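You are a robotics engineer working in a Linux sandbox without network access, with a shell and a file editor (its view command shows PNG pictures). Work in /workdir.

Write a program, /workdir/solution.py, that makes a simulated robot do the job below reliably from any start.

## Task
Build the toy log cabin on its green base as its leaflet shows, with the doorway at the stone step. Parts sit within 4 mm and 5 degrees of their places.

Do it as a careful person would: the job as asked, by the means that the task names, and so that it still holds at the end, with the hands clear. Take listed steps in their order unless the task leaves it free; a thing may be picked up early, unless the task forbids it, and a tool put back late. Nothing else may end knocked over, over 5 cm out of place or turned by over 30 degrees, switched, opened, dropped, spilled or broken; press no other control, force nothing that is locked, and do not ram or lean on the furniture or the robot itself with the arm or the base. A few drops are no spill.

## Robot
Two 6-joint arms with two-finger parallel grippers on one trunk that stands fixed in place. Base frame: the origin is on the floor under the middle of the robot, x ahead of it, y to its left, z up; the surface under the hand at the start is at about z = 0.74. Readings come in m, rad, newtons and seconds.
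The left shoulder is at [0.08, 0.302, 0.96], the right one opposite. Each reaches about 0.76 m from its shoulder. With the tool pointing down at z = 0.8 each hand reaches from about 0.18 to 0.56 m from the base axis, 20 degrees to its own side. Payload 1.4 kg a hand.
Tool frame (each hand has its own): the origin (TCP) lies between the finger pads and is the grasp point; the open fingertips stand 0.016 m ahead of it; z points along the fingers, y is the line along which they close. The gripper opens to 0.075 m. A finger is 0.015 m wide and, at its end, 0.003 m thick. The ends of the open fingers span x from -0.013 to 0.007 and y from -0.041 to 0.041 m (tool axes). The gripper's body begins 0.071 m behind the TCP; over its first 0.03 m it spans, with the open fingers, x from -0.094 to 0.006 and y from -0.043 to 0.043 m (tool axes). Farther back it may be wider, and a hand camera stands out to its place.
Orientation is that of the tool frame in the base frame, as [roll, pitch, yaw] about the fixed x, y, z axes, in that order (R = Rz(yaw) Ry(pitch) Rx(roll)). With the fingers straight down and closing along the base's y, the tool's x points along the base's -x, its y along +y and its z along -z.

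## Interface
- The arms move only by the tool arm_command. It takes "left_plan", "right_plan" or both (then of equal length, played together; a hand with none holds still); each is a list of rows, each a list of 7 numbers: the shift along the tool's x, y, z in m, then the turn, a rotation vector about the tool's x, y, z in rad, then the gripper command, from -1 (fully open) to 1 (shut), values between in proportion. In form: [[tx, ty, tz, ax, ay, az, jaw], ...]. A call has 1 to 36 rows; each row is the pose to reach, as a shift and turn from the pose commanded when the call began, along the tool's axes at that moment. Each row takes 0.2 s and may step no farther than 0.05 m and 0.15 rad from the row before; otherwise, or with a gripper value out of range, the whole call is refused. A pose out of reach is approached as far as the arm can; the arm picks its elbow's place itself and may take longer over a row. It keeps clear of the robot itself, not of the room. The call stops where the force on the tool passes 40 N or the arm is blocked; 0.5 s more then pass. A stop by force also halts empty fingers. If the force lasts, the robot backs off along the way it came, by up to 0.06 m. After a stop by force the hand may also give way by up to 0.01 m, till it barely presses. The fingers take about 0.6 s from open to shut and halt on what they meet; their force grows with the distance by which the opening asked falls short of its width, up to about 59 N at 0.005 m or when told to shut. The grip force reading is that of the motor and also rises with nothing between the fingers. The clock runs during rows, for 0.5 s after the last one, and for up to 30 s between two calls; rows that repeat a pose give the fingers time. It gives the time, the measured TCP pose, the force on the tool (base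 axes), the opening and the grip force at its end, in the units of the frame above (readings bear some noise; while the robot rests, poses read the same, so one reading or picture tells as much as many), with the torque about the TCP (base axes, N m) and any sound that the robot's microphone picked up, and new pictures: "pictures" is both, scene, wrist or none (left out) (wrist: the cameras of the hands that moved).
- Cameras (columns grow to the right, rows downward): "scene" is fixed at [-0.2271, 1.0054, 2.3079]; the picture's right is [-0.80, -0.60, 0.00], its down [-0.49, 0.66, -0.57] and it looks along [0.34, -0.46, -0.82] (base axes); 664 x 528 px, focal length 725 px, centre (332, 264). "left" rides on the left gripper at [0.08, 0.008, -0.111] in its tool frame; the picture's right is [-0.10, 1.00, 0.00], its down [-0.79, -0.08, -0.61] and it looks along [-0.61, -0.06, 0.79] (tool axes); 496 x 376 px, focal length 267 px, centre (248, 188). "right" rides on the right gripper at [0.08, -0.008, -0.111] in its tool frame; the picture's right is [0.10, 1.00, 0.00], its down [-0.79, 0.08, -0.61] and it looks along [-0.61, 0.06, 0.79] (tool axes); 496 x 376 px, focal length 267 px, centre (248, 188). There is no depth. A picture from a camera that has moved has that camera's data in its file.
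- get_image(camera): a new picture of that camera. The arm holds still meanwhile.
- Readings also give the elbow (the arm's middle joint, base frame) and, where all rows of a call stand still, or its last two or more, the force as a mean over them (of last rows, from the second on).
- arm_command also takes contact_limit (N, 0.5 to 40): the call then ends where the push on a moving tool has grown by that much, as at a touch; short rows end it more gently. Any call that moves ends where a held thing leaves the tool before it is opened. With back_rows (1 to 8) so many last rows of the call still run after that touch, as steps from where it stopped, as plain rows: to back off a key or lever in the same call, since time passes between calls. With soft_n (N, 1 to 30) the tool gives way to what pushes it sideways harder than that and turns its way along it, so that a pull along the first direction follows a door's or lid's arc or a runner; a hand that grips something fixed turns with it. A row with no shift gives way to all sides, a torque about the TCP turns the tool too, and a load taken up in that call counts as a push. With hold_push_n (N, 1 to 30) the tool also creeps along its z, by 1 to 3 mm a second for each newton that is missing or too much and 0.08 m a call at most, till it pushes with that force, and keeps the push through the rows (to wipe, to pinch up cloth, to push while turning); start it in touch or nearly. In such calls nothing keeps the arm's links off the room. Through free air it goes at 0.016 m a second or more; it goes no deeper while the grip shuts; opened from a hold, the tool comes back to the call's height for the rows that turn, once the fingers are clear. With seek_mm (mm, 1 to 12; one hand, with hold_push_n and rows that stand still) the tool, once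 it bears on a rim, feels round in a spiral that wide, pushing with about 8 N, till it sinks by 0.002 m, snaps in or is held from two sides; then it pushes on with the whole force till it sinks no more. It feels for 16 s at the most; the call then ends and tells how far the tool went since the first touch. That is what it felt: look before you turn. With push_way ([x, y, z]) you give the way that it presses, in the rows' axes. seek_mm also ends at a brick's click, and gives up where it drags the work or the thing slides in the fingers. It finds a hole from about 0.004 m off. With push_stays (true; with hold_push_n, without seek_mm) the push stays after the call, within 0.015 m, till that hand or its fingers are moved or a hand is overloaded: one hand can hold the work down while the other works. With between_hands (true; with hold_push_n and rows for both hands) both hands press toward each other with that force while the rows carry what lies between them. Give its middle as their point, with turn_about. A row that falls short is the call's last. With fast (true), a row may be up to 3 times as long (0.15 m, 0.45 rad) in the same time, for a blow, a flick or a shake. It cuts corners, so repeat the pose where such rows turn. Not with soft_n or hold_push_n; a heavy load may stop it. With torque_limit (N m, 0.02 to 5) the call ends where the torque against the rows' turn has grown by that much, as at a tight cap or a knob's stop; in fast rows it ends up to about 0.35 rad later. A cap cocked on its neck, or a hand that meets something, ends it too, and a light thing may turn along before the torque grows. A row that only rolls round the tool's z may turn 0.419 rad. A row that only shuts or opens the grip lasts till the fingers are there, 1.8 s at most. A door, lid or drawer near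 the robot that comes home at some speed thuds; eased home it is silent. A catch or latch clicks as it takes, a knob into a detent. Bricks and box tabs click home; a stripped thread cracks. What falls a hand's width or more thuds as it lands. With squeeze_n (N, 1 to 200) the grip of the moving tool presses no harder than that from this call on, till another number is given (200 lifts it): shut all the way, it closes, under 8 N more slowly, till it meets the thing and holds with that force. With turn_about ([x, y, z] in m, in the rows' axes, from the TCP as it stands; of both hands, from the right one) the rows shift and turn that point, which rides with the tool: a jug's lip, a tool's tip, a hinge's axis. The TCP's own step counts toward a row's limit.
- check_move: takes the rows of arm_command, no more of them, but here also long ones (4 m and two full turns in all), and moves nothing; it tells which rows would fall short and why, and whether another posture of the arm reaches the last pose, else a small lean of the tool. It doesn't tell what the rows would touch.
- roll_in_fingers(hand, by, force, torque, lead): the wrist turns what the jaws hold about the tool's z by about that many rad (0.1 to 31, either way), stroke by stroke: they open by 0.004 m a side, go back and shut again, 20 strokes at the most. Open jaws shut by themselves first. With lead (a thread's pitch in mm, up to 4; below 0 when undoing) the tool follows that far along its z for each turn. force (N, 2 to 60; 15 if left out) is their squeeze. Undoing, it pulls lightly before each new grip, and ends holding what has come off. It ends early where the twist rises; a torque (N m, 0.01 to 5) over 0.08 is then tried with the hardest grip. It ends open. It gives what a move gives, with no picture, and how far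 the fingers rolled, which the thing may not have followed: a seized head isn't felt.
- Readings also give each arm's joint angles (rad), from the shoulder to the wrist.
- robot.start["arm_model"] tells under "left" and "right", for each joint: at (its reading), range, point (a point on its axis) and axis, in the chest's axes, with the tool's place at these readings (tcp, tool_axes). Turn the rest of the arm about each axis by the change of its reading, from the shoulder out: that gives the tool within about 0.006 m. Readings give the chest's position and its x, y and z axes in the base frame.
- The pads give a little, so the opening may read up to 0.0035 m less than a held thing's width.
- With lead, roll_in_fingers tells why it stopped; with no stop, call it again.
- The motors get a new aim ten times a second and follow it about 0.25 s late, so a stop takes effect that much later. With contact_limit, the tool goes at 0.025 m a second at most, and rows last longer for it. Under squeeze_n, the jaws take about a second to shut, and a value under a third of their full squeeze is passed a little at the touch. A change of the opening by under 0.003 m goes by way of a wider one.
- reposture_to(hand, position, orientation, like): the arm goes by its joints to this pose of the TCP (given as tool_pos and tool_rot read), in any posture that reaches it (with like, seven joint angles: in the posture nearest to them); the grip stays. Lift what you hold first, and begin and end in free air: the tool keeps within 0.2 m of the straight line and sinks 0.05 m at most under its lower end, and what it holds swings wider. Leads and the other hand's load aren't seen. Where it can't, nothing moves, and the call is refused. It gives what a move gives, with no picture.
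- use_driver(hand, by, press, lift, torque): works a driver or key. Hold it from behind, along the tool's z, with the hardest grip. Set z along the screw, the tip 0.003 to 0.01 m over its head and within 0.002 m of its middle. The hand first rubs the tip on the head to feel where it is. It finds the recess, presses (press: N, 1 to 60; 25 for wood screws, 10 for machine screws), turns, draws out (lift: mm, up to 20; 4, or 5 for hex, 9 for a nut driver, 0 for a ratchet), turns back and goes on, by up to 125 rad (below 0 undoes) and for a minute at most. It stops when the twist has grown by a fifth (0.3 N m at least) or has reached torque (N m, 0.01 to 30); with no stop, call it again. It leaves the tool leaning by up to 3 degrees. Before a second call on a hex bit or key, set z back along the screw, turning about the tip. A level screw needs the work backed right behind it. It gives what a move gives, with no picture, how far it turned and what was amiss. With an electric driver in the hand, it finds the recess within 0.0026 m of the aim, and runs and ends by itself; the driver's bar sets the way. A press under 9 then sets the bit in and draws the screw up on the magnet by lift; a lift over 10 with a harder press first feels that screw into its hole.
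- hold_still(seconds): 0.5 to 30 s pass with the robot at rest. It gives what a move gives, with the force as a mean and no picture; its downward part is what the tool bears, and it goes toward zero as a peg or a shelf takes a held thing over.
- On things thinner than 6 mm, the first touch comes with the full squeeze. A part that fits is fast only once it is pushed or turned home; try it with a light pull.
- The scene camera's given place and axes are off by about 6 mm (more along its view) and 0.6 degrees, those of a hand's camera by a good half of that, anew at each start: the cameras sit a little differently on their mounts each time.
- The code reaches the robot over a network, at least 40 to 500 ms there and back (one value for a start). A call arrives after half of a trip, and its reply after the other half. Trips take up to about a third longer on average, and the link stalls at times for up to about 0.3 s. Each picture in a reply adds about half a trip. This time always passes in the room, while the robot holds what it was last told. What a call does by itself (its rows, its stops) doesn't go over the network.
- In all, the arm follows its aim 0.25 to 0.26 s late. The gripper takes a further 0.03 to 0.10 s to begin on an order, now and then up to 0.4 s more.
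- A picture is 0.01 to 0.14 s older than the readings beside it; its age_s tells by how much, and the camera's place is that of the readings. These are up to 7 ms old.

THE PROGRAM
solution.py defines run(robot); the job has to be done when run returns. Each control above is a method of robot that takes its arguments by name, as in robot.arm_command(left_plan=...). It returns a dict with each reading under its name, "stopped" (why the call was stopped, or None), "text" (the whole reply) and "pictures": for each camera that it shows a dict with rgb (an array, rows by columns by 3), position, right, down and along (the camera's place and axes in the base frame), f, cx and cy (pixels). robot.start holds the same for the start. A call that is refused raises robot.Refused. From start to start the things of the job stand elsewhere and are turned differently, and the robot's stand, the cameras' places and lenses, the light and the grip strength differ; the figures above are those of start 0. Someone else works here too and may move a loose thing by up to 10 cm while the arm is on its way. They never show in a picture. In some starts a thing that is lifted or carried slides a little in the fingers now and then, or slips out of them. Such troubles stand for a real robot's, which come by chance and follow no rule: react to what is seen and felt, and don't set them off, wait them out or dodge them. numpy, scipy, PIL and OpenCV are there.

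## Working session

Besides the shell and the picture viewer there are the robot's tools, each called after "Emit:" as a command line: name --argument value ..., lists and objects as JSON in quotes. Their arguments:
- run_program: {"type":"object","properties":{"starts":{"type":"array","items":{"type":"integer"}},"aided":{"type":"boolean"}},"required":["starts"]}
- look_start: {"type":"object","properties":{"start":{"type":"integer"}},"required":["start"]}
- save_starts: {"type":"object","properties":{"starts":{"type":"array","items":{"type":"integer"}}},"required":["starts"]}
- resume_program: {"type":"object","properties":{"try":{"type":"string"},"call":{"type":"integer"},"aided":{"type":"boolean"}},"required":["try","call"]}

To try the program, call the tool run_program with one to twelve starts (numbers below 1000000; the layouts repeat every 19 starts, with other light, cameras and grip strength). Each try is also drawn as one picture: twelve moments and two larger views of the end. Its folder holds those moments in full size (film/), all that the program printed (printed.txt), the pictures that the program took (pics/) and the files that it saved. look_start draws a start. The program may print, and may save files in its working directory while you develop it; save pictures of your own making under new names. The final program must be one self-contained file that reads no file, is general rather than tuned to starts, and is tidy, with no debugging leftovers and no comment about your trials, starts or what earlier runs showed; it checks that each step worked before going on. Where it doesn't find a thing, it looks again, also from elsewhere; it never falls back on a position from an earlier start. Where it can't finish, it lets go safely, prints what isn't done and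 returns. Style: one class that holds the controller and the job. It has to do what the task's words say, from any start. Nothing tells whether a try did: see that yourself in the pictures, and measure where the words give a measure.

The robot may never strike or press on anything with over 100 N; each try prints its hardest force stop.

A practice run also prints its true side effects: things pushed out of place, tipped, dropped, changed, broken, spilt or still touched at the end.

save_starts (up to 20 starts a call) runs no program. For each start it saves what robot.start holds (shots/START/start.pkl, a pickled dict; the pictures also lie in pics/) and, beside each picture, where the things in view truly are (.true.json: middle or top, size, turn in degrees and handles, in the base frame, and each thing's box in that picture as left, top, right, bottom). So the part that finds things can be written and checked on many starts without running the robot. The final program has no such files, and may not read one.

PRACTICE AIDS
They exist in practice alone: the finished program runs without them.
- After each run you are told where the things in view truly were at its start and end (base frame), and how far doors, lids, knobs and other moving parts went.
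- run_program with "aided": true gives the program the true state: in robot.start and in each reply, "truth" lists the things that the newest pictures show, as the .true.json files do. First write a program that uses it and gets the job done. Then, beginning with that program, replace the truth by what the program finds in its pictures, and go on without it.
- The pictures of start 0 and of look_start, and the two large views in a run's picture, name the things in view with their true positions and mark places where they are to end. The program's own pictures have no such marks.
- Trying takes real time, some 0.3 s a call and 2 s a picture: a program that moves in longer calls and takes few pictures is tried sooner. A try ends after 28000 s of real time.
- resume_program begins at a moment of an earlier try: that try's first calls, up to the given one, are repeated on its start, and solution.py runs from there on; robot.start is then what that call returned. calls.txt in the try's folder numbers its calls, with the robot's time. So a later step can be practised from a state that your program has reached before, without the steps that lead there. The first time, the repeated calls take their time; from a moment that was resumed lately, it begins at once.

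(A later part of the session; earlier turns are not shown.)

```bash
cd /workdir && cat src/a_geometry.py src/b_vision.py
```

```text
"""Builds the toy log cabin.

The hand cameras are matched against models of the parts, edge by edge. One Kalman filter
holds the places of the parts together with the errors of the arms and the camera mounts.
Each part is gripped so that both its pick and its place are in reach, steered over its seat
by sight, lowered, and checked after the fingers have let go.
"""
from functools import lru_cache
from itertools import accumulate, product

import cv2
import numpy as np
from numpy.linalg import inv, norm

MM = 1e-3
DEG = np.pi / 180
TABLE_Z = 0.74
UP = np.array([0.0, 0.0, 1.0])


class Record:
    """Named values."""

    def __init__(self, **values):
        vars(self).update(values)


# Rigid motions. A pose is a 4 x 4 matrix, a twist is a shift followed by a rotation vector.

def skew(v):
    return np.cross(np.eye(3), np.asarray(v, float)[..., None, :])


def unit(v):
    return v / np.maximum(norm(v, axis=-1, keepdims=True), 1e-12)


def pose(shift=(0, 0, 0), turn=(0, 0, 0)):
    shift, turn = np.broadcast_arrays(np.asarray(shift, float), np.asarray(turn, float))
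    angle, k = norm(turn, axis=-1)[..., None, None] / np.pi, skew(turn)
    result = np.tile(np.eye(4), (*shift.shape[:-1], 1, 1))
    result[..., :3, :3] += np.sinc(angle) * k + np.sinc(angle / 2) ** 2 / 2 * (k @ k)
    result[..., :3, 3] = shift
    return result


def turned(axis, degrees):
    return pose(turn=np.multiply.outer(np.asarray(degrees) * DEG, np.eye(3)['xyz'.index(axis)]))


def moved(start, twist):
    twist = np.asarray(twist, float)
    return start @ pose(twist[..., :3], twist[..., 3:])


def twist_to(start, end):
    """The twist, in the axes of start, that leads from start to end."""
    d = inv(start) @ end
    sine = (d[..., [2, 0, 1], [1, 2, 0]] - d[..., [1, 2, 0], [2, 0, 1]]) / 2
    cosine = (d[..., 0, 0] + d[..., 1, 1] + d[..., 2, 2] - 1) / 2
    angle = np.arctan2(norm(sine, axis=-1), cosine)
    return np.concatenate([d[..., :3, 3], unit(sine + 1e-15) * angle[..., None]], -1)


def adjoint(frame):
    turn = frame[:3, :3]
    return np.block([[turn, skew(frame[:3, 3]) @ turn], [np.zeros((3, 3)), turn]])


def carry(frame, points):
    """Points (n x 3) given in a frame, or in each of many, in the axes of its parent."""
    return points @ np.swapaxes(frame[..., :3, :3], -1, -2) + frame[..., None, :3, 3]


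def spread(x, y, z, roll, pitch, yaw):
    """A size for each way of moving, given in mm and degrees."""
    return np.array([x * MM, y * MM, z * MM, roll * DEG, pitch * DEG, yaw * DEG])


# Shapes: unions of convex pieces, drawn up in mm.

TABLE, GREEN, WOOD, BROWN, RED, GREY, STONE, FINGER, HIDDEN = range(9)


def piece(low, high, colour):
    """The convex solid between two polygons with matching corners."""
    low, high = np.array(low) * MM, np.array(high) * MM
    middle, count = (low + high).mean(0) / 2, len(low)
    sides = unit(np.cross(np.roll(low, -1, 0) - low, high - low))
    sides *= np.sign(((low - middle) * sides).sum(1))[:, None]
    cap = unit(np.cross(low[1] - low[0], low[2] - low[0]))
    cap = np.tile(cap * np.sign((high[0] - low[0]) @ cap), (count, 1))
    normals = np.vstack([sides, -cap[0], cap[0]])
    edges = np.stack([np.vstack([low, low, high]),
                      np.vstack([high, np.roll(low, -1, 0), np.roll(high, -1, 0)]),
                      np.vstack([sides, sides, sides]),
                      np.vstack([np.roll(sides, 1, 0), -cap, cap])], 1)
    return Record(corners=np.vstack([low, high]), normals=normals, edges=edges, colour=colour,
                  offsets=(normals * np.vstack([low, low[0], high[0]])).sum(1))


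def prism(outline, axis, span, colour, at=(0, 0, 0)):
    outline = np.array(outline, float)
    return piece(*[np.insert(outline, axis, end, 1) + at for end in span], colour)


def block(x, y, z, colour):
    return prism([(x[0], y[0]), (x[1], y[0]), (x[1], y[1]), (x[0], y[1])], 2, z, colour)


def both(size):
    return (-size, size)


def box_round(pieces):
    corners = np.vstack([p.corners for p in pieces]) / MM
    return block(*zip(corners.min(0), corners.max(0)), HIDDEN)


def shape(pieces, hulls=None, turns=2):
    """The hulls stand for the shape in tests for room, and the first of them is its bulk."""
    hulls = hulls or [box_round(pieces)]
    corners = np.unique(np.vstack([p.corners for p in pieces]).round(6), axis=0)
    bulk = corners[depth_in(hulls[0], corners) > -0.1 * MM]
    low, high = corners.min(0), corners.max(0)
    return Record(pieces=pieces, hulls=hulls, corners=corners, bulk=bulk, low=low, high=high,
                  edges=np.vstack([p.edges for p in pieces]), colour=pieces[0].colour,
                  symmetries=turned('z', np.arange(turns) * 360 / turns))


def depth_in(part, points):
    """How deep each point lies inside a convex piece; below zero outside."""
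    return (part.offsets - points @ part.normals.T).min(-1)


D = dict(r=10.5, lh=9.5, nz=4.75, nw=11.3, X=55, Y=40, ll=82, lm=67, ls=27, bt=20, by=10, sz=22,
         sx=21.5, sy0=-63, sy1=-44, sh=6, gt=9, gn=11.3, gd=4.5, gs=6.9, gf=39.5, gh=49.4, gx=66.8,
         gz=14.7, glx=70, glz=21.8, gez=18.8, rl=82, rw=6, rh=21.8, rn=10.3, rd=4.2, pw=3.4, ph=12,
         cw=11, cc=12.9, ch=30.5, ct=4.6, co=4.25, fz0=5.3, fz1=10, fz2=18, fr=2.6, fp=38, fe=76,
         fl=82, fw=33.3, fcx=40, fcw=3, fcy=28)


def log_pieces(P, half, notches, axis=0, at=(0, 0, 0), bottom=-99):
    cuts = [-half, *[n + side for n in notches for side in both(P['nw'])], half]
    pieces = []
    for i, span in enumerate(zip(cuts, cuts[1:])):
        top, corners = (P['nz'], 5) if i % 2 else (P['lh'], 9)
        angles = np.linspace(*np.arcsin(np.array([max(-top, bottom), top]) / P['r']), corners)
        side = P['r'] * np.c_[np.cos(angles), np.sin(angles)]
        pieces.append(prism(np.vstack([side, side[::-1] * [-1, 1]]), axis, span, WOOD, at))
    return pieces


def shapes(P):
    S = {}
    S['long log'] = shape(log_pieces(P, P['ll'], both(P['X'])))
    S['medium log'] = shape(log_pieces(P, P['lm'], both(P['Y'])))
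    S['short log'] = shape(log_pieces(P, P['ls'], [0]))
    b = [block(both(110), (-95 - P['by'], 95 - P['by']), (0, P['bt']), GREEN),
         block(both(P['sx']), (P['sy0'] - 10, P['sy1'] - 10), (P['bt'], P['bt'] + P['sh']), STONE),
         block(both(12), (-104, P['sy0'] - 10), (P['bt'], P['bt'] + 1), HIDDEN)]
    sills = [log_pieces(P, P['lm'], both(P['Y']), 1, (x, 0, P['sz']), P['bt'] - P['sz']) for x in both(P['X'])]
    S['base'] = shape(b + sills[0] + sills[1], [*b[:2], *map(box_round, sills)])
    g = [block(both(P['gs']), both(P['gt']), (P['gd'], P['gf']), BROWN),
         block(both(P['Y'] - P['gn']), both(P['gt']), (0, P['gd']), BROWN)]
    for s in both(1):
        for o in ([(P['gs'], P['gd']), (P['gx'], P['gd']), (P['gx'], P['gz']), (P['gs'], P['gh'])],
                  [(P['gx'], P['gd']), (76, P['gd']), (76, P['gez']), (P['glx'], P['glz']), (P['gx'], P['gz'])],
                  [(P['Y'] + P['gn'], 0), (76, 0), (76, P['gd']), (P['Y'] + P['gn'], P['gd'])]):
            g.append(prism(np.array(o) * [s, 1], 1, both(P['gt']), BROWN))
    S['gable'] = shape(g, [prism([(-76, 0), (76, 0), (76, 19), (70, 22), (7, 50), (-7, 50), (-70, 22), (-76, 19)],
                                 1, both(P['gt']), HIDDEN)])
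    r = [block(both(P['rl']), both(P['rw']), (P['rd'], P['rh']), BROWN)]
    r += [block(x, both(P['rw']), (0, P['rd']), BROWN) for x in
          [(-P['rl'], -P['X'] - P['rn']), both(P['X'] - P['rn']), (P['X'] + P['rn'], P['rl'])]]
    peg = block(both(P['pw']), both(P['pw']), (P['rh'], P['rh'] + P['ph']), BROWN)
    S['ridge beam'] = shape(r + [peg], [box_round(r), peg])
    c, z = [block(both(P['cw']), both(P['cw']), (0, P['ch'] - P['ct']), GREY)], (P['ch'] - P['ct'], P['ch'])
    for s in both(1):
        c += [block((s * P['co'], s * P['cc']), both(P['cc']), z, GREY),
              block(both(P['co']), (s * P['co'], s * P['cc']), z, GREY)]
    S['chimney'] = shape(c, turns=4)
    S['roof panel'] = shape([block(both(P['fl']), both(P['fw']), (P['fz0'], P['fz1']), RED)]
                            + [block((x - P['fr'], x + P['fr']), both(P['fw']), (P['fz1'], P['fz2']), RED)
                               for x in (-P['fe'], -P['fp'], 0, P['fp'], P['fe'])]
                            + [block((x - P['fcw'], x + P['fcw']), both(P['fcy']), (0, P['fz0']), RED)
                               for x in both(P['fcx'])])
    S['leaflet'] = shape([prism([(0, 0), (300, 0), (150, 285)], 1, both(215), HIDDEN)])
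    S['leaflet'].hulls = S['leaflet'].pieces
    return S


SHAPES = shapes(D)

# Sections of a finger: z, front x, back x, and inner and outer y beyond half the opening.
FINGER_SECTIONS = np.array([[16, 5.2, -5.1, 0, 2.6], [11.9, 5.5, -10.4, 0, 3.2],
                            [-10.6, 5.2, -29.2, 0.6, 7.5], [-30, 5.6, -43.3, 1.4, 15.2],
                            [-54, 4.9, -57, 2, 26]])


def finger_rings(width, side):
    return np.array([[(x, side * (y + width / MM / 2), z)
                      for x, y in ((front, inner), (back, inner), (back, outer), (front, outer))]
                     for z, front, back, inner, outer in FINGER_SECTIONS])


@lru_cache(64)
def hand_shape(width):
    rings = [finger_rings(width, side) for side in both(1)]
    return shape([piece(a, b, FINGER) for ring in rings for a, b in zip(ring, ring[1:])]
                 + [block((-94, 7), both(75), (-100, -54), HIDDEN)])


@lru_cache(64)
def hand_balls(width):
    """Centres and radii of balls that stand for the hand in tests for room, the fingers first."""
    balls = []
    for side in both(1):
        rings = finger_rings(width, side)
        for ring in np.vstack([rings, (rings[1:-1] + rings[2:]) / 2]):
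            count = int((ring[0, 0] - ring[1, 0]) / 8) + 2
            balls += [(*p, 0) for a, b in (ring[:2], ring[2:]) for p in np.linspace(a, b, count)]
    reach = max(43, width / MM / 2 + 20)
    balls += [(x, y, z, 11) for x in np.linspace(-86, -2, 6) for y in np.linspace(-reach, reach, 6)
              for z in (-72, -88)]
    balls += [(84, 0, -115, 19), (50, 0, -115, 10), (20, 0, -115, 10), (-44, 0, -130, 38)]
    return np.array(balls) * MM


# Vision. A tone is (log red/green, log green/blue, log brightness), with the lit table's
# brightness as zero.

TONES = np.array([(-0.17, -0.05, -0.3), (-0.08, 0.72, -0.3), (0.4, 0.72, -0.2), (0.5, 0.5, -0.8),
                  (1.0, 0.25, -0.7), (0.13, 0.18, -0.8), (0.12, 0.18, 0.1), (0.16, 0.24, -1.1)])
SHADING = np.array([0.06, 0.14, -0.4])
TONE_METRIC = inv(np.outer(SHADING, SHADING) + np.diag([0.06, 0.12, 0.25]) ** 2)


def tone(rgb):
    logs = np.log(rgb + 5)
    return np.stack([logs[..., 0] - logs[..., 1], logs[..., 1] - logs[..., 2],
                     np.log(rgb.mean(-1) + 12)], -1)


def colour_cast(picture):
    """What has to be taken off a camera's tones, judged from the table."""
    tones = tone(cv2.blur(picture['rgb'].astype(np.float32), (5, 5))).reshape(-1, 3)
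    table = tones[(tones[:, 0] < -0.08) & (tones[:, 1] < 0.1)]
    if len(table) < 5000:
        return np.array([0, 0, 4.9])
    lit = table[table[:, 2] >= np.median(table[:, 2])]
    return np.median(lit, 0) - (-0.19, -0.1, 0)


def make_view(picture, cast):
    rgb = picture['rgb'].astype(np.float32)
    a, b, light = np.moveaxis(tone(cv2.GaussianBlur(rgb, (0, 0), 0.7)) - cast, -1, 0)
    labels = np.full(a.shape, GREY, np.uint8)
    labels[a < -0.03 - 0.07 * light] = TABLE
    warm = a > 0.22 - 0.12 * light
    labels[warm] = np.where(b - a + 0.25 * light > 0.08, WOOD, BROWN)[warm]
    labels[(b - 2 * a > 0.5) & (b > 0.3)] = GREEN
    labels[(a > 0.5) & (b < 1.1 * a - 0.4)] = RED
    return Record(rgb=rgb, labels=labels, light=light, focal=picture['f'],
                  centre=np.array([picture['cx'], picture['cy']]), size=np.array(a.shape[::-1]))


def project(view, points):
    return points[..., :2] / np.maximum(points[..., 2:], 0.005) * view.focal + view.centre


def rays(view, pixels):
    return np.c_[(pixels - view.centre) / view.focal, np.ones(len(pixels))]


def ground(view, camera, pixels, height):
    """Where the rays through these pixels meet a level plane."""
    ways = rays(view, pixels) @ camera[:3, :3].T
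    return camera[:3, 3] + ways * ((height - camera[2, 3]) / np.minimum(ways[:, 2:], -0.02))


def sample(image, pixels):
    pixels = (pixels - 0.5).astype(np.float32)
    return cv2.remap(image, pixels[..., 0], pixels[..., 1], cv2.INTER_LINEAR,
                     borderMode=cv2.BORDER_REPLICATE)


def grown(mask, pixels):
    """A mask made wider, or narrower if pixels is negative."""
    disc = cv2.getStructuringElement(cv2.MORPH_ELLIPSE, (2 * abs(pixels) + 1,) * 2)
    return (cv2.dilate if pixels > 0 else cv2.erode)(mask.astype(np.uint8), disc) > 0


def silhouette(view, solid, place):
    """The pixels that a shape covers. Here and below, places are in the camera's frame."""
    mask = np.zeros(view.labels.shape, np.uint8)
    for part in solid.pieces:
        corners = carry(place, part.corners)
        if corners[:, 2].max() > 0.02:
            hull = cv2.convexHull(((project(view, corners) - 0.5) * 8).astype(np.int32))
            cv2.fillConvexPoly(mask, hull, 1, shift=3)
    return mask > 0


def cast_rays(view, solids, places, pixels):
    """Depth, shape, colour and normal of what lies nearest behind each pixel."""
    ways, count = rays(view, pixels), len(pixels)
    depth, owner = np.full(count, 9.0), np.full(count, -1)
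    colour, normal = np.full(count, TABLE), np.zeros((count, 3))

    def within(among, corners):
        box = project(view, corners)
        return among[((pixels[among] >= box.min(0)) & (pixels[among] <= box.max(0))).all(1)]

    for i, (solid, place) in enumerate(zip(solids, places)):
        near = within(np.arange(count), carry(place, solid.corners))
        eye = inv(place)[:3, 3]
        for part in solid.pieces if len(near) else ():
            k = within(near, carry(place, part.corners))
            if not len(k):
                continue
            normals = part.normals @ place[:3, :3].T
            slope = ways[k] @ normals.T + 1e-12
            crossing = (part.offsets - part.normals @ eye) / slope
            entries = np.where(slope < 0, crossing, -9)
            entry = entries.max(1)
            hit = (entry > 0.01) & (entry < depth[k]) & (entry < np.where(slope > 0, crossing, 9).min(1))
            k = k[hit]
            depth[k], owner[k], colour[k] = entry[hit], i, part.colour
            normal[k] = normals[entries[hit].argmax(1)]
    return depth, owner, colour, normal


def edge_points(view, solid, place, spacing):
    """Points along the contours and creases that face the camera, and their normals in the picture."""
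    start, end, one, other = np.moveaxis(solid.edges, 1, 0)
    to_eye = inv(place)[:3, 3] - start
    first, second = (to_eye * one).sum(1) > 0, (to_eye * other).sum(1) > 0
    depth = carry(place, (start + end) / 2)[:, 2]
    shown = np.flatnonzero((first != second) | (first & ((one * other).sum(1) < 0.7)))
    length = norm(end - start, axis=1)[shown] * view.focal / np.maximum(depth[shown], 0.06)
    counts = (length / spacing + shown * 0.618 % 1).astype(int)
    edge = np.repeat(shown, counts)
    along = (np.arange(len(edge)) - np.repeat(counts.cumsum() - counts, counts) + 0.5) / np.repeat(counts, counts)
    points = start[edge] + along[:, None] * (end - start)[edge]
    seen = carry(place, points)
    pixels = project(view, seen)
    way = project(view, carry(place, points + MM * unit(end - start)[edge])) - pixels
    keep = ((seen[:, 2] > 0.03) & (pixels > 4).all(1) & (pixels < view.size - 4).all(1)
            & (norm(way, axis=1) * seen[:, 2] > 0.35 * MM * view.focal))
    return points[keep], seen[keep], unit(way[keep])[:, ::-1] * [-1, 1]


def visible_edges(view, solids, places):
    """The edge points that nothing hides, with the colours expected on their two sides."""
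    found = [edge_points(view, solid, place, 3) for solid, place in zip(solids, places)]
    body = np.repeat(np.arange(len(found)), [len(f[0]) for f in found])
    points, seen, normals = (np.concatenate(x) for x in zip(*found))
    pixels = project(view, seen)
    probes = np.vstack([pixels + step * normals for step in (-0.15, 0.15, -2.2, 2.2)])
    depth, owner, colour, normal = (x.reshape(4, len(body), *x.shape[1:])
                                    for x in cast_rays(view, solids, places, probes))

    def same(i, j):
        return (colour[i] == colour[j]) & ((normal[i] * normal[j]).sum(1) > 0.7)

    ahead = seen[:, 2] - depth[:2]
    shown = (ahead * abs((normal[:2] * unit(seen)).sum(-1)) < 0.4 * MM).all(0) & (owner[:2] == body).any(0)
    step = ~same(0, 1) | (owner[0] != owner[1]) | (abs(depth[0] - depth[1]) > 3 * MM)
    alone = np.where(colour[0] != colour[1], (colour[:2] == colour[2:]).all(0), same(0, 2) & same(1, 3))
    on_finger = (colour == FINGER).any(0)
    finger_rim = (body == 0) & (colour[0] != colour[1])
    keep = shown & step & alone & (colour != HIDDEN).all(0) & (~on_finger | finger_rim)
    for side, step in enumerate(both(7)):
        x, y = np.clip(pixels + step * normals, 0, view.size - 1).astype(int).T
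        backdrop = finger_rim & (colour[side] == TABLE) & (view.labels[y, x] != GREY)
        colour[side, backdrop] = view.labels[y, x][backdrop]
    contrast = TONES[colour[1, keep]] - TONES[colour[0, keep]]
    gap = (contrast @ TONE_METRIC * contrast).sum(1)
    return Record(body=body[keep], points=points[keep], normals=normals[keep], coloured=gap > 9,
                  outward=(1.0 * (owner[0] == body) - (owner[1] == body))[keep],
                  filter=contrast @ TONE_METRIC / np.maximum(gap, 1)[:, None])


def find_edges(view, edges, pixels, reach):
    """How far along its normal each edge lies from the given pixel, and how clear it is (0 to 1)."""
    steps = np.arange(-reach - 3, reach + 3.1, 0.5)
    lines = pixels[:, None] + steps[:, None] * edges.normals[:, None]
    along = edges.normals[:, None, ::-1] * [1, -1]
    profile = sum(sample(view.rgb, lines + side * along) for side in (-1, 0, 1)) / 3
    tones = tone(profile)
    change = tones[:, 4:] - tones[:, :-4]
    rise = np.where(edges.coloured[:, None], (change * edges.filter[:, None]).sum(-1),
                    1.5 * abs(change[..., 2]))
    rise, left, right, offsets = rise[:, 4:-4], rise[:, 3:-5], rise[:, 5:-3], steps[6:-6]
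    rise = np.where((rise >= right) & (rise > left), rise, 0)
    best = (np.minimum(rise, 0.6) * np.exp(-(offsets / reach) ** 2)).argmax(1)
    row = np.arange(len(best))

    # The edge lies where the colour is an even mix of the colours on its two sides.
    window = profile[row[:, None], best[:, None] + 6 + np.arange(-4, 5)]
    mix = (window[:, :1] + window[:, -1:]) / 2
    level = np.where(edges.coloured[:, None], ((tone(window) - tone(mix)) * edges.filter[:, None]).sum(-1),
                     ((window - mix) * (window[:, -1:] - mix)).sum(-1))
    crosses = (level[:, :-1] <= 0) & (level[:, 1:] > 0)
    k = np.where(crosses, abs(np.arange(8) - 3.5), 9).argmin(1)
    share = level[row, k] / np.minimum(level[row, k] - level[row, k + 1], -1e-9)
    clear = np.clip((rise[row, best] - 0.12) / 0.25, 0, 1) * crosses.any(1)
    return np.where(clear > 0, offsets[best] + (k - 4 + share) / 2, 0), clear


def edge_motion(view, edges, places):
    """The pixel of each edge point, and how a twist of its body moves it along its normal."""
    frames = places[edges.body]
    seen = carry(frames, edges.points[:, None])[:, 0]
    slope = np.c_[edges.normals, -(edges.normals * seen[:, :2]).sum(1) / seen[:, 2]] * view.focal / seen[:, 2:]
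    slope = (slope[:, None] @ frames[:, :3, :3])[:, 0]
    return project(view, seen), np.c_[slope, np.cross(edges.points, slope)]


def overlap(view, worth, corners, places):
    """The sum of worth under the convex outline of these corners, for each of several places."""
    sums = []
    for outline in np.clip(project(view, carry(places, corners)) - 0.5, -2000, 2000):
        low = np.clip(outline.min(0).astype(int), 0, view.size - 1)
        high = np.clip(outline.max(0).astype(int) + 2, low + 1, view.size)
        mask = np.zeros((high - low)[::-1], np.uint8)
        cv2.fillConvexPoly(mask, cv2.convexHull(((outline - low) * 8).astype(np.int32)), 1, shift=3)
        sums.append(np.vdot(worth[low[1]:high[1], low[0]:high[0]], mask))
    return np.array(sums)


def climb(view, worth, corners, place, steps):
    """Moves a shape by ever smaller twists for as long as its overlap grows."""
    steps = np.vstack([np.zeros(6), steps, -steps])
    for scale in (1, 0.5, 0.25, 0.12):
        for _ in range(15):
            places = moved(place, steps * scale)
            scores = overlap(view, worth, corners, places)
            place = places[scores.argmax()]
            if scores.argmax() == 0:
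                break
    return scores.max(), place


def colour_worth(view, colour, unknown):
    """How much each pixel speaks for a thing of this colour lying there."""
    table = np.full(HIDDEN, -1, np.float32)
    if colour in (WOOD, BROWN):
        table[[WOOD, BROWN]] = 0.5
    elif colour == GREEN:
        table[[WOOD, BROWN, GREY]] = 0
    table[colour] = 1
    return table[view.labels] * ~unknown


def recognise(view, camera, blob, unknown, kinds):
    """The kind of loose part that covers a blob best: its share of the blob, its name and its pose."""
    outside = np.where(view.labels == GREY, -0.1, 1) * ~grown(blob, 1)
    worth = (np.where(blob, 1, -outside) * ~unknown).astype(np.float32)
    pixels = np.argwhere(blob)[:, ::-1] + 0.5
    guesses = []
    for kind in kinds:
        solid = SHAPES[kind]
        middle = solid.bulk.mean(0)[2]
        centre = ground(view, camera, pixels, TABLE_Z - solid.low[2] + middle).mean(0) - middle * UP
        places = inv(camera) @ pose(centre) @ turned('z', np.arange(0, 180, 10))
        place = places[overlap(view, worth, solid.bulk, places).argmax()]
        score, place = climb(view, worth, solid.bulk, place, np.diag(spread(6, 6, 0, 0, 0, 5))[[0, 1, 5]])
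        hue = (view.labels[blob] == solid.colour).mean()
        guesses.append((score / len(pixels) - 0.1 * (1 - hue), kind, camera @ place))
    return max(guesses, key=lambda guess: guess[0])


def recognise_base(view, camera, unknown):
    """The base's place in the camera's frame; its sills and its step tell which way round it lies."""
    solid, worth = SHAPES['base'], colour_worth(view, GREEN, unknown)
    green = grown(grown((view.labels == GREEN) & ~unknown, -3), 3)
    centre = np.median(ground(view, camera, np.argwhere(green)[:, ::-1], TABLE_Z + 0.02), 0) - 0.02 * UP
    grid = np.argwhere(~unknown[::3, ::3]) * 3
    labels, guesses = view.labels[tuple(grid.T)], []
    for place in inv(camera) @ pose(centre) @ turned('z', np.arange(0, 360, 30)):
        place = climb(view, worth, solid.bulk, place, np.diag(spread(20, 20, 0, 0, 0, 8))[[0, 1, 5]])[1]
        place = climb(view, worth, solid.bulk, place, np.diag(spread(6, 6, 6, 2, 2, 2)))[1]
        colours = cast_rays(view, [solid], [place], grid[:, ::-1] + 0.5)[2]
        guesses.append((((colours == GREEN) != (labels == GREEN)).sum() / max((colours == GREEN).sum(), 1), place))
    return min(guesses, key=lambda guess: guess[0])


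def support(edges, slopes, found, body):
    """The share of a body's edges that were found, for the way of moving where it is least."""
    mine = edges.body == body
    rows = slopes[mine] * spread(1, 1, 1, 1, 1, 1) * np.where(edges.coloured[mine], 1, 0.4)[:, None]
    every, some = (rows.T @ (rows * share) + 10 * np.eye(6) for share in (1, found[mine, None]))
    return np.linalg.eigvals(inv(every) @ some).real.min()


def normal_equations(edges, slopes, miss, weight, count):
    """Least squares for the twists of all bodies. Blur may make each outline a little fat or thin."""
    information, pull = np.zeros((count, 6, count, 6)), np.zeros((count, 6))
    terms = np.c_[slopes, miss, edges.outward]
    for body in range(count):
        mine = edges.body == body
        sums = terms[mine].T @ (terms * weight[:, None])[mine]
        sums -= np.outer(sums[7], sums[7]) / (sums[7, 7] + 0.25 ** -2)
        information[body, :, body], pull[body] = sums[:6, :6], sums[:6, 6]
    return information.reshape(6 * count, -1), pull.ravel()
```

```bash
cd /workdir && cat src/c_arms.py src/d_job.py src/e_class.py
```

```text
# The arms. Their readings list seven joints, of which six move.

JOINTS = [0, 1, 3, 4, 5, 6]
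DOWN = turned('y', 180)
DEAD_BAND = np.array([8, 31, 18, 22, 18, 14]) * 1e-3
SAG = np.array([0, 5, 0, 0, 0, 0]) * 1e-3
JITTER = np.array([2, 3, 4, 2, 2, 2]) * 1e-3
PLAY = np.array([2, 3, 0.5, 6, 5, 13]) * 1e-3
DRIFT = np.array([3, 3, 4, 6, 6, 7]) * 1e-3
ARM_ERRORS = np.r_[[0.04] * 6, [1e-4, 0.02, 0.02, 0.04, 0.04, 1e-4], PLAY / 3 + 1e-3, DRIFT]


def squared_up(columns, position):
    left, _, right = np.linalg.svd(columns)
    result = pose(position)
    result[:3, :3] = left @ right
    return result


def arm_chain(start, name):
    model = start['arm_model'][name]
    chest = squared_up(np.transpose(start['chest axes']), start['chest position'])
    at, limits, points, axes = (np.array(model[key])[JOINTS] for key in ('at', 'range', 'point', 'axis'))
    limits = limits + [0.1, -0.1]
    limits[2, 0] = 0.4
    return Record(at=at, limits=limits, points=carry(chest, points), axes=unit(axes @ chest[:3, :3].T),
                  tool=chest @ squared_up(np.transpose(model['tool_axes']), model['tcp']))


def camera_mount(side):
    return squared_up([[-0.0977 * side, -0.7865, -0.6098], [0.9952, -0.0772 * side, -0.0599 * side],
                       [0, -0.6128, 0.7903]], [0.0804, 0.0077 * side, -0.1103])


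def forward(chain, angles):
    """The tool's pose, its twist for each joint's turn (as columns), and a point on each joint."""
    turns = pose(turn=(angles - chain.at)[..., None] * chain.axes)
    turns[..., :3, 3] = chain.points - carry(turns, chain.points[:, None])[..., 0, :]
    links = np.stack(list(accumulate(np.moveaxis(turns, -3, 0), np.matmul)), -3)
    tool = links[..., -1, :, :] @ chain.tool
    points = carry(links, chain.points[:, None])[..., 0, :]
    axes = (links[..., :3, :3] @ chain.axes[..., None])[..., 0]
    shifts = np.cross(axes, tool[..., None, :3, 3] - points)
    twists = np.concatenate([shifts @ tool[..., :3, :3], axes @ tool[..., :3, :3]], -1)
    return tool, np.swapaxes(twists, -1, -2), points


def inverse(chain, goals):
    """The joint angles that come nearest to each tool pose, and whether they reach it."""
    way = goals[..., :2, 3] - chain.points[0, :2]
    swing = np.arctan2(way[..., 1], way[..., 0]) * chain.axes[0, 2]
    angles = np.stack(np.broadcast_arrays(swing, 0.7, 1.4, 0.8, 1.57, 0), -1)
    weights = np.array([1, 1, 1, 0.3, 0.3, 0.3])
    for _ in range(24):
        tool, twists, _ = forward(chain, angles)
        miss = twist_to(tool, goals) * weights
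        rows = np.swapaxes(twists, -1, -2) * weights
        pull = (rows @ miss[..., None])[..., 0]
        free = np.where(pull > 0, angles < chain.limits[:, 1], angles > chain.limits[:, 0])
        rows = rows * free[..., None]
        step = np.linalg.solve(rows @ np.swapaxes(rows, -1, -2) + 2e-4 * np.eye(6), rows @ miss[..., None])[..., 0]
        angles = np.clip(angles + step / np.maximum(1, abs(step).max(-1, keepdims=True) / 0.4), *chain.limits.T)
    return angles, norm(miss, axis=-1) < 0.3 * MM


def error_terms(chain, angles, lag):
    """How each joint's offset, sag, backlash and drift add to its reading."""
    tool, twists, _ = forward(chain, angles)
    return np.hstack([np.eye(6), np.diag(tool[2, :3] @ twists[:3]), -np.diag(lag), np.eye(6)])


def hand_pose(position, yaw, lean=0, roll=0):
    """A tool pose; at zero angles it points down with its camera toward -x. It leans toward +x."""
    return pose(position) @ turned('z', yaw) @ turned('x', roll) @ turned('y', -np.asarray(lean)) @ DOWN


def room_between(balls, solids, places):
    """The gap between each ball (x, y, z, radius) and the nearest of these shapes."""
    gaps = np.ones(balls.shape[:-1])
    for solid, place in zip(solids, places):
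        local = carry(inv(place), balls[..., :3])
        near = norm(local - np.clip(local, solid.low, solid.high), axis=-1) - balls[..., 3] < 0.03
        for hull in solid.hulls:
            gaps[near] = np.minimum(gaps[near], -depth_in(hull, local[near]) - balls[near, 3])
    return gaps


# The room. The table is mapped in small square cells.

CELL = 0.005
CELL_X, CELL_Y = np.arange(0.13, 0.9, CELL), np.arange(-0.66, 0.66, CELL)
CELLS = np.array([(x, y, TABLE_Z) for x in CELL_X for y in CELL_Y])
ROBOT_BODY = shape([block((-200, 170), both(440), (795, 855), HIDDEN)])
UNSEEN = [prism([(0, 0), (600, 0), (160, 300)], 1, both(400), HIDDEN)]
UNSEEN = shape(UNSEEN, UNSEEN)


def level(place, height):
    """The upright pose at this height that is nearest to a given one."""
    return pose((*place[:2, 3], height), (0, 0, np.arctan2(place[1, 0], place[0, 0])))


def leaflet_place(table):
    """Finds the leaflet's front edge in a map that is above zero where the table shows."""
    table = np.sign(table).reshape(len(CELL_X), -1).astype(np.float32)
    offsets = np.stack(np.mgrid[-56:57, -56:57, :1], -1)[:, :, 0] * CELL
    guesses = []
    for yaw in range(-30, 31, 2):
        x, y, _ = np.moveaxis(offsets @ turned('z', yaw)[:3, :3], -1, 0)
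        pattern = np.where((x > 0) & (abs(y) < 0.21), -1, 1) * (abs(x) < 0.03) * (abs(y) < 0.25)
        scores = cv2.filter2D(table, -1, pattern.astype(np.float32), borderType=cv2.BORDER_CONSTANT).ravel()
        scores *= (CELLS[:, 0] > 0.45) & (abs(CELLS[:, 1]) < 0.3)
        guesses.append((scores.max() / abs(pattern).sum(), pose(CELLS[scores.argmax()]) @ turned('z', yaw)))
    return max(guesses, key=lambda guess: guess[0])


# The cabin, in the order of its leaflet. Its frame is that of the base, with the step at -y.

KINDS = ['long log', 'medium log', 'short log', 'gable', 'ridge beam', 'roof panel', 'chimney']


def new_seat(kind, position, yaw=0, slope=0):
    """A place in the cabin. A part bears on others at its bearings, and first meets them at its entry."""
    bearings, entry, slack = {
        'long log': ([(-55, 0, -4.75), (55, 0, -4.75)], 4.75, 0.4),
        'medium log': ([(-40, 0, -4.75), (40, 0, -4.75)], 4.75, 0.4),
        'short log': ([(0, 0, -4.75)], 4.75, 0.4),
        'gable': ([(-40, 0, 4.5), (40, 0, 4.5)], 4.75, 0.8),
        'ridge beam': ([(-55, 0, 4.2), (55, 0, 4.2)], 14, 0),
        'roof panel': ([(-55, 0, 5.3), (55, 0, 5.3)], 7, 0),
        'chimney': ([(0, 0, 0)], 12, 0)}[kind]
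    return Record(kind=kind, place=pose(np.array(position) * MM) @ turned('z', yaw) @ turned('x', slope),
                  bearings=np.array(bearings) * MM, entry=entry * MM, slack=slack * MM)


def cabin_seats():
    seats = []
    for z in (31.5, 50.5):
        seats += [new_seat('long log', (0, 40, z))]
        seats += [new_seat('short log', (x, -40, z)) for x in both(55)]
        seats += [new_seat('medium log', (x, 0, z + 9.5), 90) for x in both(55)]
    seats += [new_seat('long log', (0, y, 69.5)) for y in (40, -40)]
    seats += [new_seat('gable', (x, 0, 69.75), 90) for x in both(55)]
    seats += [new_seat('ridge beam', (0, 0, 105))]
    seats += [new_seat('roof panel', (0, side * 34.3, 97.2), 0, -side * 30) for side in (1, -1)]
    return seats + [new_seat('chimney', (0, 0, 126.8))]


SEATS = cabin_seats()

# Grips. For each hold: its middle (x, y), the height of the fingertips, the hand's yaw in the
# part's frame, the width between the pads, and how much less good it is than the best.

OPEN = 0.075
SQUEEZE = 30
HOLDS = {
    'long log': [(-12, 0, -7.3, 0, 21, 0), (-30, 0, -7.3, 0, 21, 0.5), (15, 0, -7.3, 0, 21, 1.5)],
    'medium log': [(-3, 0, -7.3, 0, 21, 0), (-18, 0, -7.3, 0, 21, 0.3), (15, 0, -7.3, 0, 21, 1)],
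    'short log': [(0, 0, -7.3, 90, 54, 0), (-20, 0, -7.3, 0, 21, 1), (0, 0, -7.3, 0, 21, 1),
                  (20, 0, -7.3, 0, 21, 1.5)],
    'gable': [(-14, 0, 18, 0, 18, 0), (-32, 0, 12, 0, 18, 0.5), (15, 0, 18, 0, 18, 1.5)],
    'ridge beam': [(-14, 0, 5, 0, 12, 0), (-30, 0, 5, 0, 12, 0.5), (15, 0, 5, 0, 12, 1.5),
                   (-70, 0, 4, 0, 12, 4), (0, 0, 23.5, 90, 6.8, 2)],
    'roof panel': [(0, 0, 11, 90, 5.2, 0), (0, -15, 11, 90, 5.2, 0.7), (38, 0, 11, 90, 5.2, 1.5),
                   (-38, 0, 11, 90, 5.2, 1.5), (-20, 0, 2.5, 0, 66.6, 2), (-55, 0, 2.5, 0, 66.6, 3)],
    'chimney': [(0, 0, 18, 0, 25.8, 0)]}


@lru_cache
def grips_for(kind):
    """All ways to hold a part: the tool's pose in the part's frame, and the way it backs off."""
    grips = []
    for x, y, tips, yaw, width, cost in HOLDS[kind]:
        rounded = kind.endswith('log') and yaw == 0
        for lean, roll in product(range(-30, 51, 10), (0, -8, 8, -16, 16) if rounded else (0,)):
            opening = min(OPEN, (width + 16 - abs(roll) * 0.4) * MM)
            tool = hand_pose((0, 0, 0), yaw, lean, roll)
            back = -hand_pose((0, 0, 0), yaw, 0, roll)[:3, 2]
            balls = hand_balls(opening)
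            tool[:3, 3] = np.array([x, y, 0]) * MM - carry(tool, np.array([[-1, 0, 10]]) * MM)[0]
            lowest = carry(tool, balls[balls[:, 3] == 0, :3])[:, 2].min()
            tool[:3, 3] += back * ((tips - abs(roll) / 20) * MM - lowest) / back[2]
            grips.append(Record(tool=tool, back=back, width=width * MM, opening=opening, rounded=rounded,
                                rise=SHAPES[kind].high[2] - tips * MM,
                                label=(x, y, yaw, lean, roll),  # DEV
                                cost=cost + ((lean - 5) / 28) ** 2 + (roll / 10) ** 2))
    return grips


def part_balls(solid):
    """Points spread over the box round a part, as balls of no size."""
    x, y, z = zip(solid.low, solid.high)
    return np.array([(*point, 0) for point in product(np.linspace(*x, 9), np.linspace(*y, 3), z)])


def carry_balls(frames, balls):
    points = carry(frames, balls[..., :3])
    return np.concatenate([points, np.broadcast_to(balls[..., 3:], (*points.shape[:-1], 1))], -1)


def no_failures(kind):
    """For each arm, the extra cost of each grip on a part; it grows where a grip has failed."""
    return {name: np.zeros((len(SHAPES[kind].symmetries), len(grips_for(kind)))) for name in ('left', 'right')}


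# How well a held part is lined up before it is lowered.
FINE = {'long log': spread(0.7, 0.6, 1, 2, 0.8, 0.5), 'medium log': spread(0.7, 0.6, 1, 2, 1, 0.7),
        'short log': spread(0.7, 0.7, 1, 2, 2, 1.5), 'gable': spread(0.7, 0.5, 1, 1.5, 1, 0.5),
        'ridge beam': spread(0.6, 0.35, 1, 1.5, 0.8, 0.3), 'roof panel': spread(1, 0.8, 1, 1.5, 1, 0.6),
        'chimney': spread(0.4, 0.4, 1, 1.5, 1.5, 1.5)}


class GiveUp(Exception):
    """The job cannot be carried on."""


class CabinBuilder:
    """What is known of the arms and the parts, the means to move and look, and the job itself."""

    def __init__(self, robot):
        self.robot = robot
        self.mean, self.cov = np.zeros(0), np.zeros((0, 0))
        self.arms = [self.new_arm('left', 1), self.new_arm('right', -1)]
        self.base, self.parts = None, []
        self.interest = 1.0 * (np.hypot(CELLS[:, 0] - 0.06, abs(CELLS[:, 1]) - 0.28) < 0.76) * (CELLS[:, 0] > 0.17)
        self.table = np.zeros(len(CELLS))
        self.fixtures = [(ROBOT_BODY, np.eye(4)), (UNSEEN, pose((0.5, 0, TABLE_Z)))]
        self.sides = np.array([-0.44, 0.56])

    # The filter. A frame hangs on its parent by an anchor pose and a small, uncertain twist.

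    def new_slot(self, sigma):
        slot = slice(len(self.mean), len(self.mean) + len(sigma))
        self.mean, self.cov = np.pad(self.mean, (0, len(sigma))), np.pad(self.cov, (0, len(sigma)))
        self.cov[slot, slot] = np.diag(sigma ** 2)
        return slot

    def new_frame(self, parent, anchor, sigma, **more):
        return Record(parent=parent, anchor=anchor, slot=self.new_slot(sigma), **more)

    def new_arm(self, name, side):
        start = self.robot.start
        angles = np.array(start[name + '_joint angles'])[JOINTS]
        arm = Record(name=name, side=side, chain=arm_chain(start, name), angles=angles, command=angles,
                     lag=np.zeros(6), bias=SAG.copy(), band=DEAD_BAND.copy(), opening=OPEN,
                     width=start[name + '_width'], held=None, parked=False, views=None, cast=colour_cast(start['pictures'][name]),
                     parent=self.new_frame(None, np.eye(4), spread(6, 6, 6, 0.4, 0.4, 0.4)),
                     slot=self.new_slot(ARM_ERRORS))
        arm.hand = self.new_frame(arm, np.eye(4), spread(1.5, 1.5, 1.5, 0.5, 0.5, 0.5), kind='hand')
        arm.camera = self.new_frame(arm.hand, camera_mount(side), spread(2.5, 2.5, 4.5, 0.35, 0.35, 0.35))
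        return arm

    def errors(self, arm, angles, lag):
        """What has to be added to an arm's joint readings, and the terms that make it up."""
        terms = error_terms(arm.chain, angles, lag)
        return terms @ self.mean[arm.slot] - PLAY * lag, terms

    def true_angles(self, arm):
        return arm.angles + self.errors(arm, arm.angles, arm.lag)[0]

    def local(self, frame):
        return moved(frame.anchor, self.mean[frame.slot])

    def locate(self, frame):
        """A frame's pose in the room, and how its twist depends on the filter's state."""
        if frame is None:
            return np.eye(4), np.zeros((6, len(self.mean)))
        if hasattr(frame, 'chain'):
            errors, terms = self.errors(frame, frame.angles, frame.lag)
            local, twists, _ = forward(frame.chain, frame.angles + errors)
            own = twists @ terms
        else:
            local, own = self.local(frame), np.eye(6)
        place, effect = self.locate(frame.parent)
        effect = adjoint(inv(local)) @ effect
        effect[:, frame.slot] += own
        return place @ local, effect

    def place(self, frame):
        return self.locate(frame)[0]

    def relate(self, viewer, frames):
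        """The poses of frames as seen from another, and how their twists depend on the state."""
        origin, by_viewer = self.locate(viewer)
        places, effects = zip(*map(self.locate, frames))
        places = inv(origin) @ np.array(places)
        return places, np.vstack([effect - adjoint(inv(place)) @ by_viewer
                                  for place, effect in zip(places, effects)])

    def loosen(self, frame, sigma):
        self.cov[frame.slot, frame.slot] += np.diag(sigma ** 2)

    def reset(self, frame, parent, anchor, sigma):
        frame.parent, frame.anchor = parent, anchor
        self.mean[frame.slot] = self.cov[frame.slot] = self.cov[:, frame.slot] = 0
        self.loosen(frame, sigma)

    def hand_over(self, frame, parent):
        """Hangs a frame on another parent and keeps all that is known of it."""
        places, effect = self.relate(parent, [frame])
        change = np.eye(len(self.mean))
        change[frame.slot] = effect
        frame.parent, frame.anchor = parent, places[0]
        self.mean[frame.slot] = 0
        self.cov = change @ self.cov @ change.T

    def gain(self, effect, information):
        return self.cov @ effect.T @ inv(np.eye(len(effect)) + information @ effect @ self.cov @ effect.T)

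    def assume(self, viewer, frame, place, sigma):
        """Takes in that a frame has this pose as seen from another."""
        places, effect = self.relate(viewer, [frame])
        gain = self.gain(effect, np.diag(sigma ** -2)) * sigma ** -2
        self.mean = self.mean + gain @ twist_to(places[0], place)
        self.cov = self.cov - gain @ effect @ self.cov

    # Looking.

    def match(self, view, arm, bodies, trust, reaches, prior):
        """Fits the state to the edges in a picture. Gives each body's support and the new covariance."""
        solids = [body.solid for body in bodies]
        places, effect = self.relate(arm.camera, bodies)
        for reach in reaches:
            edges = visible_edges(view, solids, places)
            start = edge_motion(view, edges, places)[0]
            offsets, clear = find_edges(view, edges, start, reach)
            for _ in range(3):
                pixels, slopes = edge_motion(view, edges, places)
                miss = offsets - ((pixels - start) * edges.normals).sum(1)
                weight = clear * trust[edges.body] * (edges.coloured | (reach < 5))
                weight = weight / (1 + (2 * miss / reach) ** 2) ** 2
                weight /= (1 + np.bincount(edges.body, weight)[edges.body] / 60) * (reach / 2) ** 2
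                information, pull = normal_equations(edges, slopes, miss, weight, len(bodies))
                gain = self.gain(effect, information)
                self.mean = prior + gain @ (pull + information @ effect @ (self.mean - prior))
                places, effect = self.relate(arm.camera, bodies)
        found = (clear > 0) & (abs(miss) < 1.3)
        cov = self.cov - gain @ information @ effect @ self.cov
        self.shown = Record(edges=edges, pixels=pixels, miss=miss, clear=clear, found=found)  # DEV
        return np.array([support(edges, slopes, found, i) for i in range(len(bodies))]), (cov + cov.T) / 2

    def outline(self, view, arm, body):
        return silhouette(view, body.solid, inv(self.place(arm.camera)) @ self.place(body))

    def hidden(self, view, arm):
        """The pixels that the hand may cover."""
        arm.hand.solid = hand_shape(round(arm.width, 4))
        mask = grown(self.outline(view, arm, arm.hand), 4)
        mask[250:] = True
        return mask

    def fit_fingers(self, arm, picture):
        view = make_view(picture, arm.cast)
        self.hidden(view, arm)
        self.cov = self.match(view, arm, [arm.hand], np.ones(1), (24, 16, 10, 6, 3, 2), self.mean)[1]
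```

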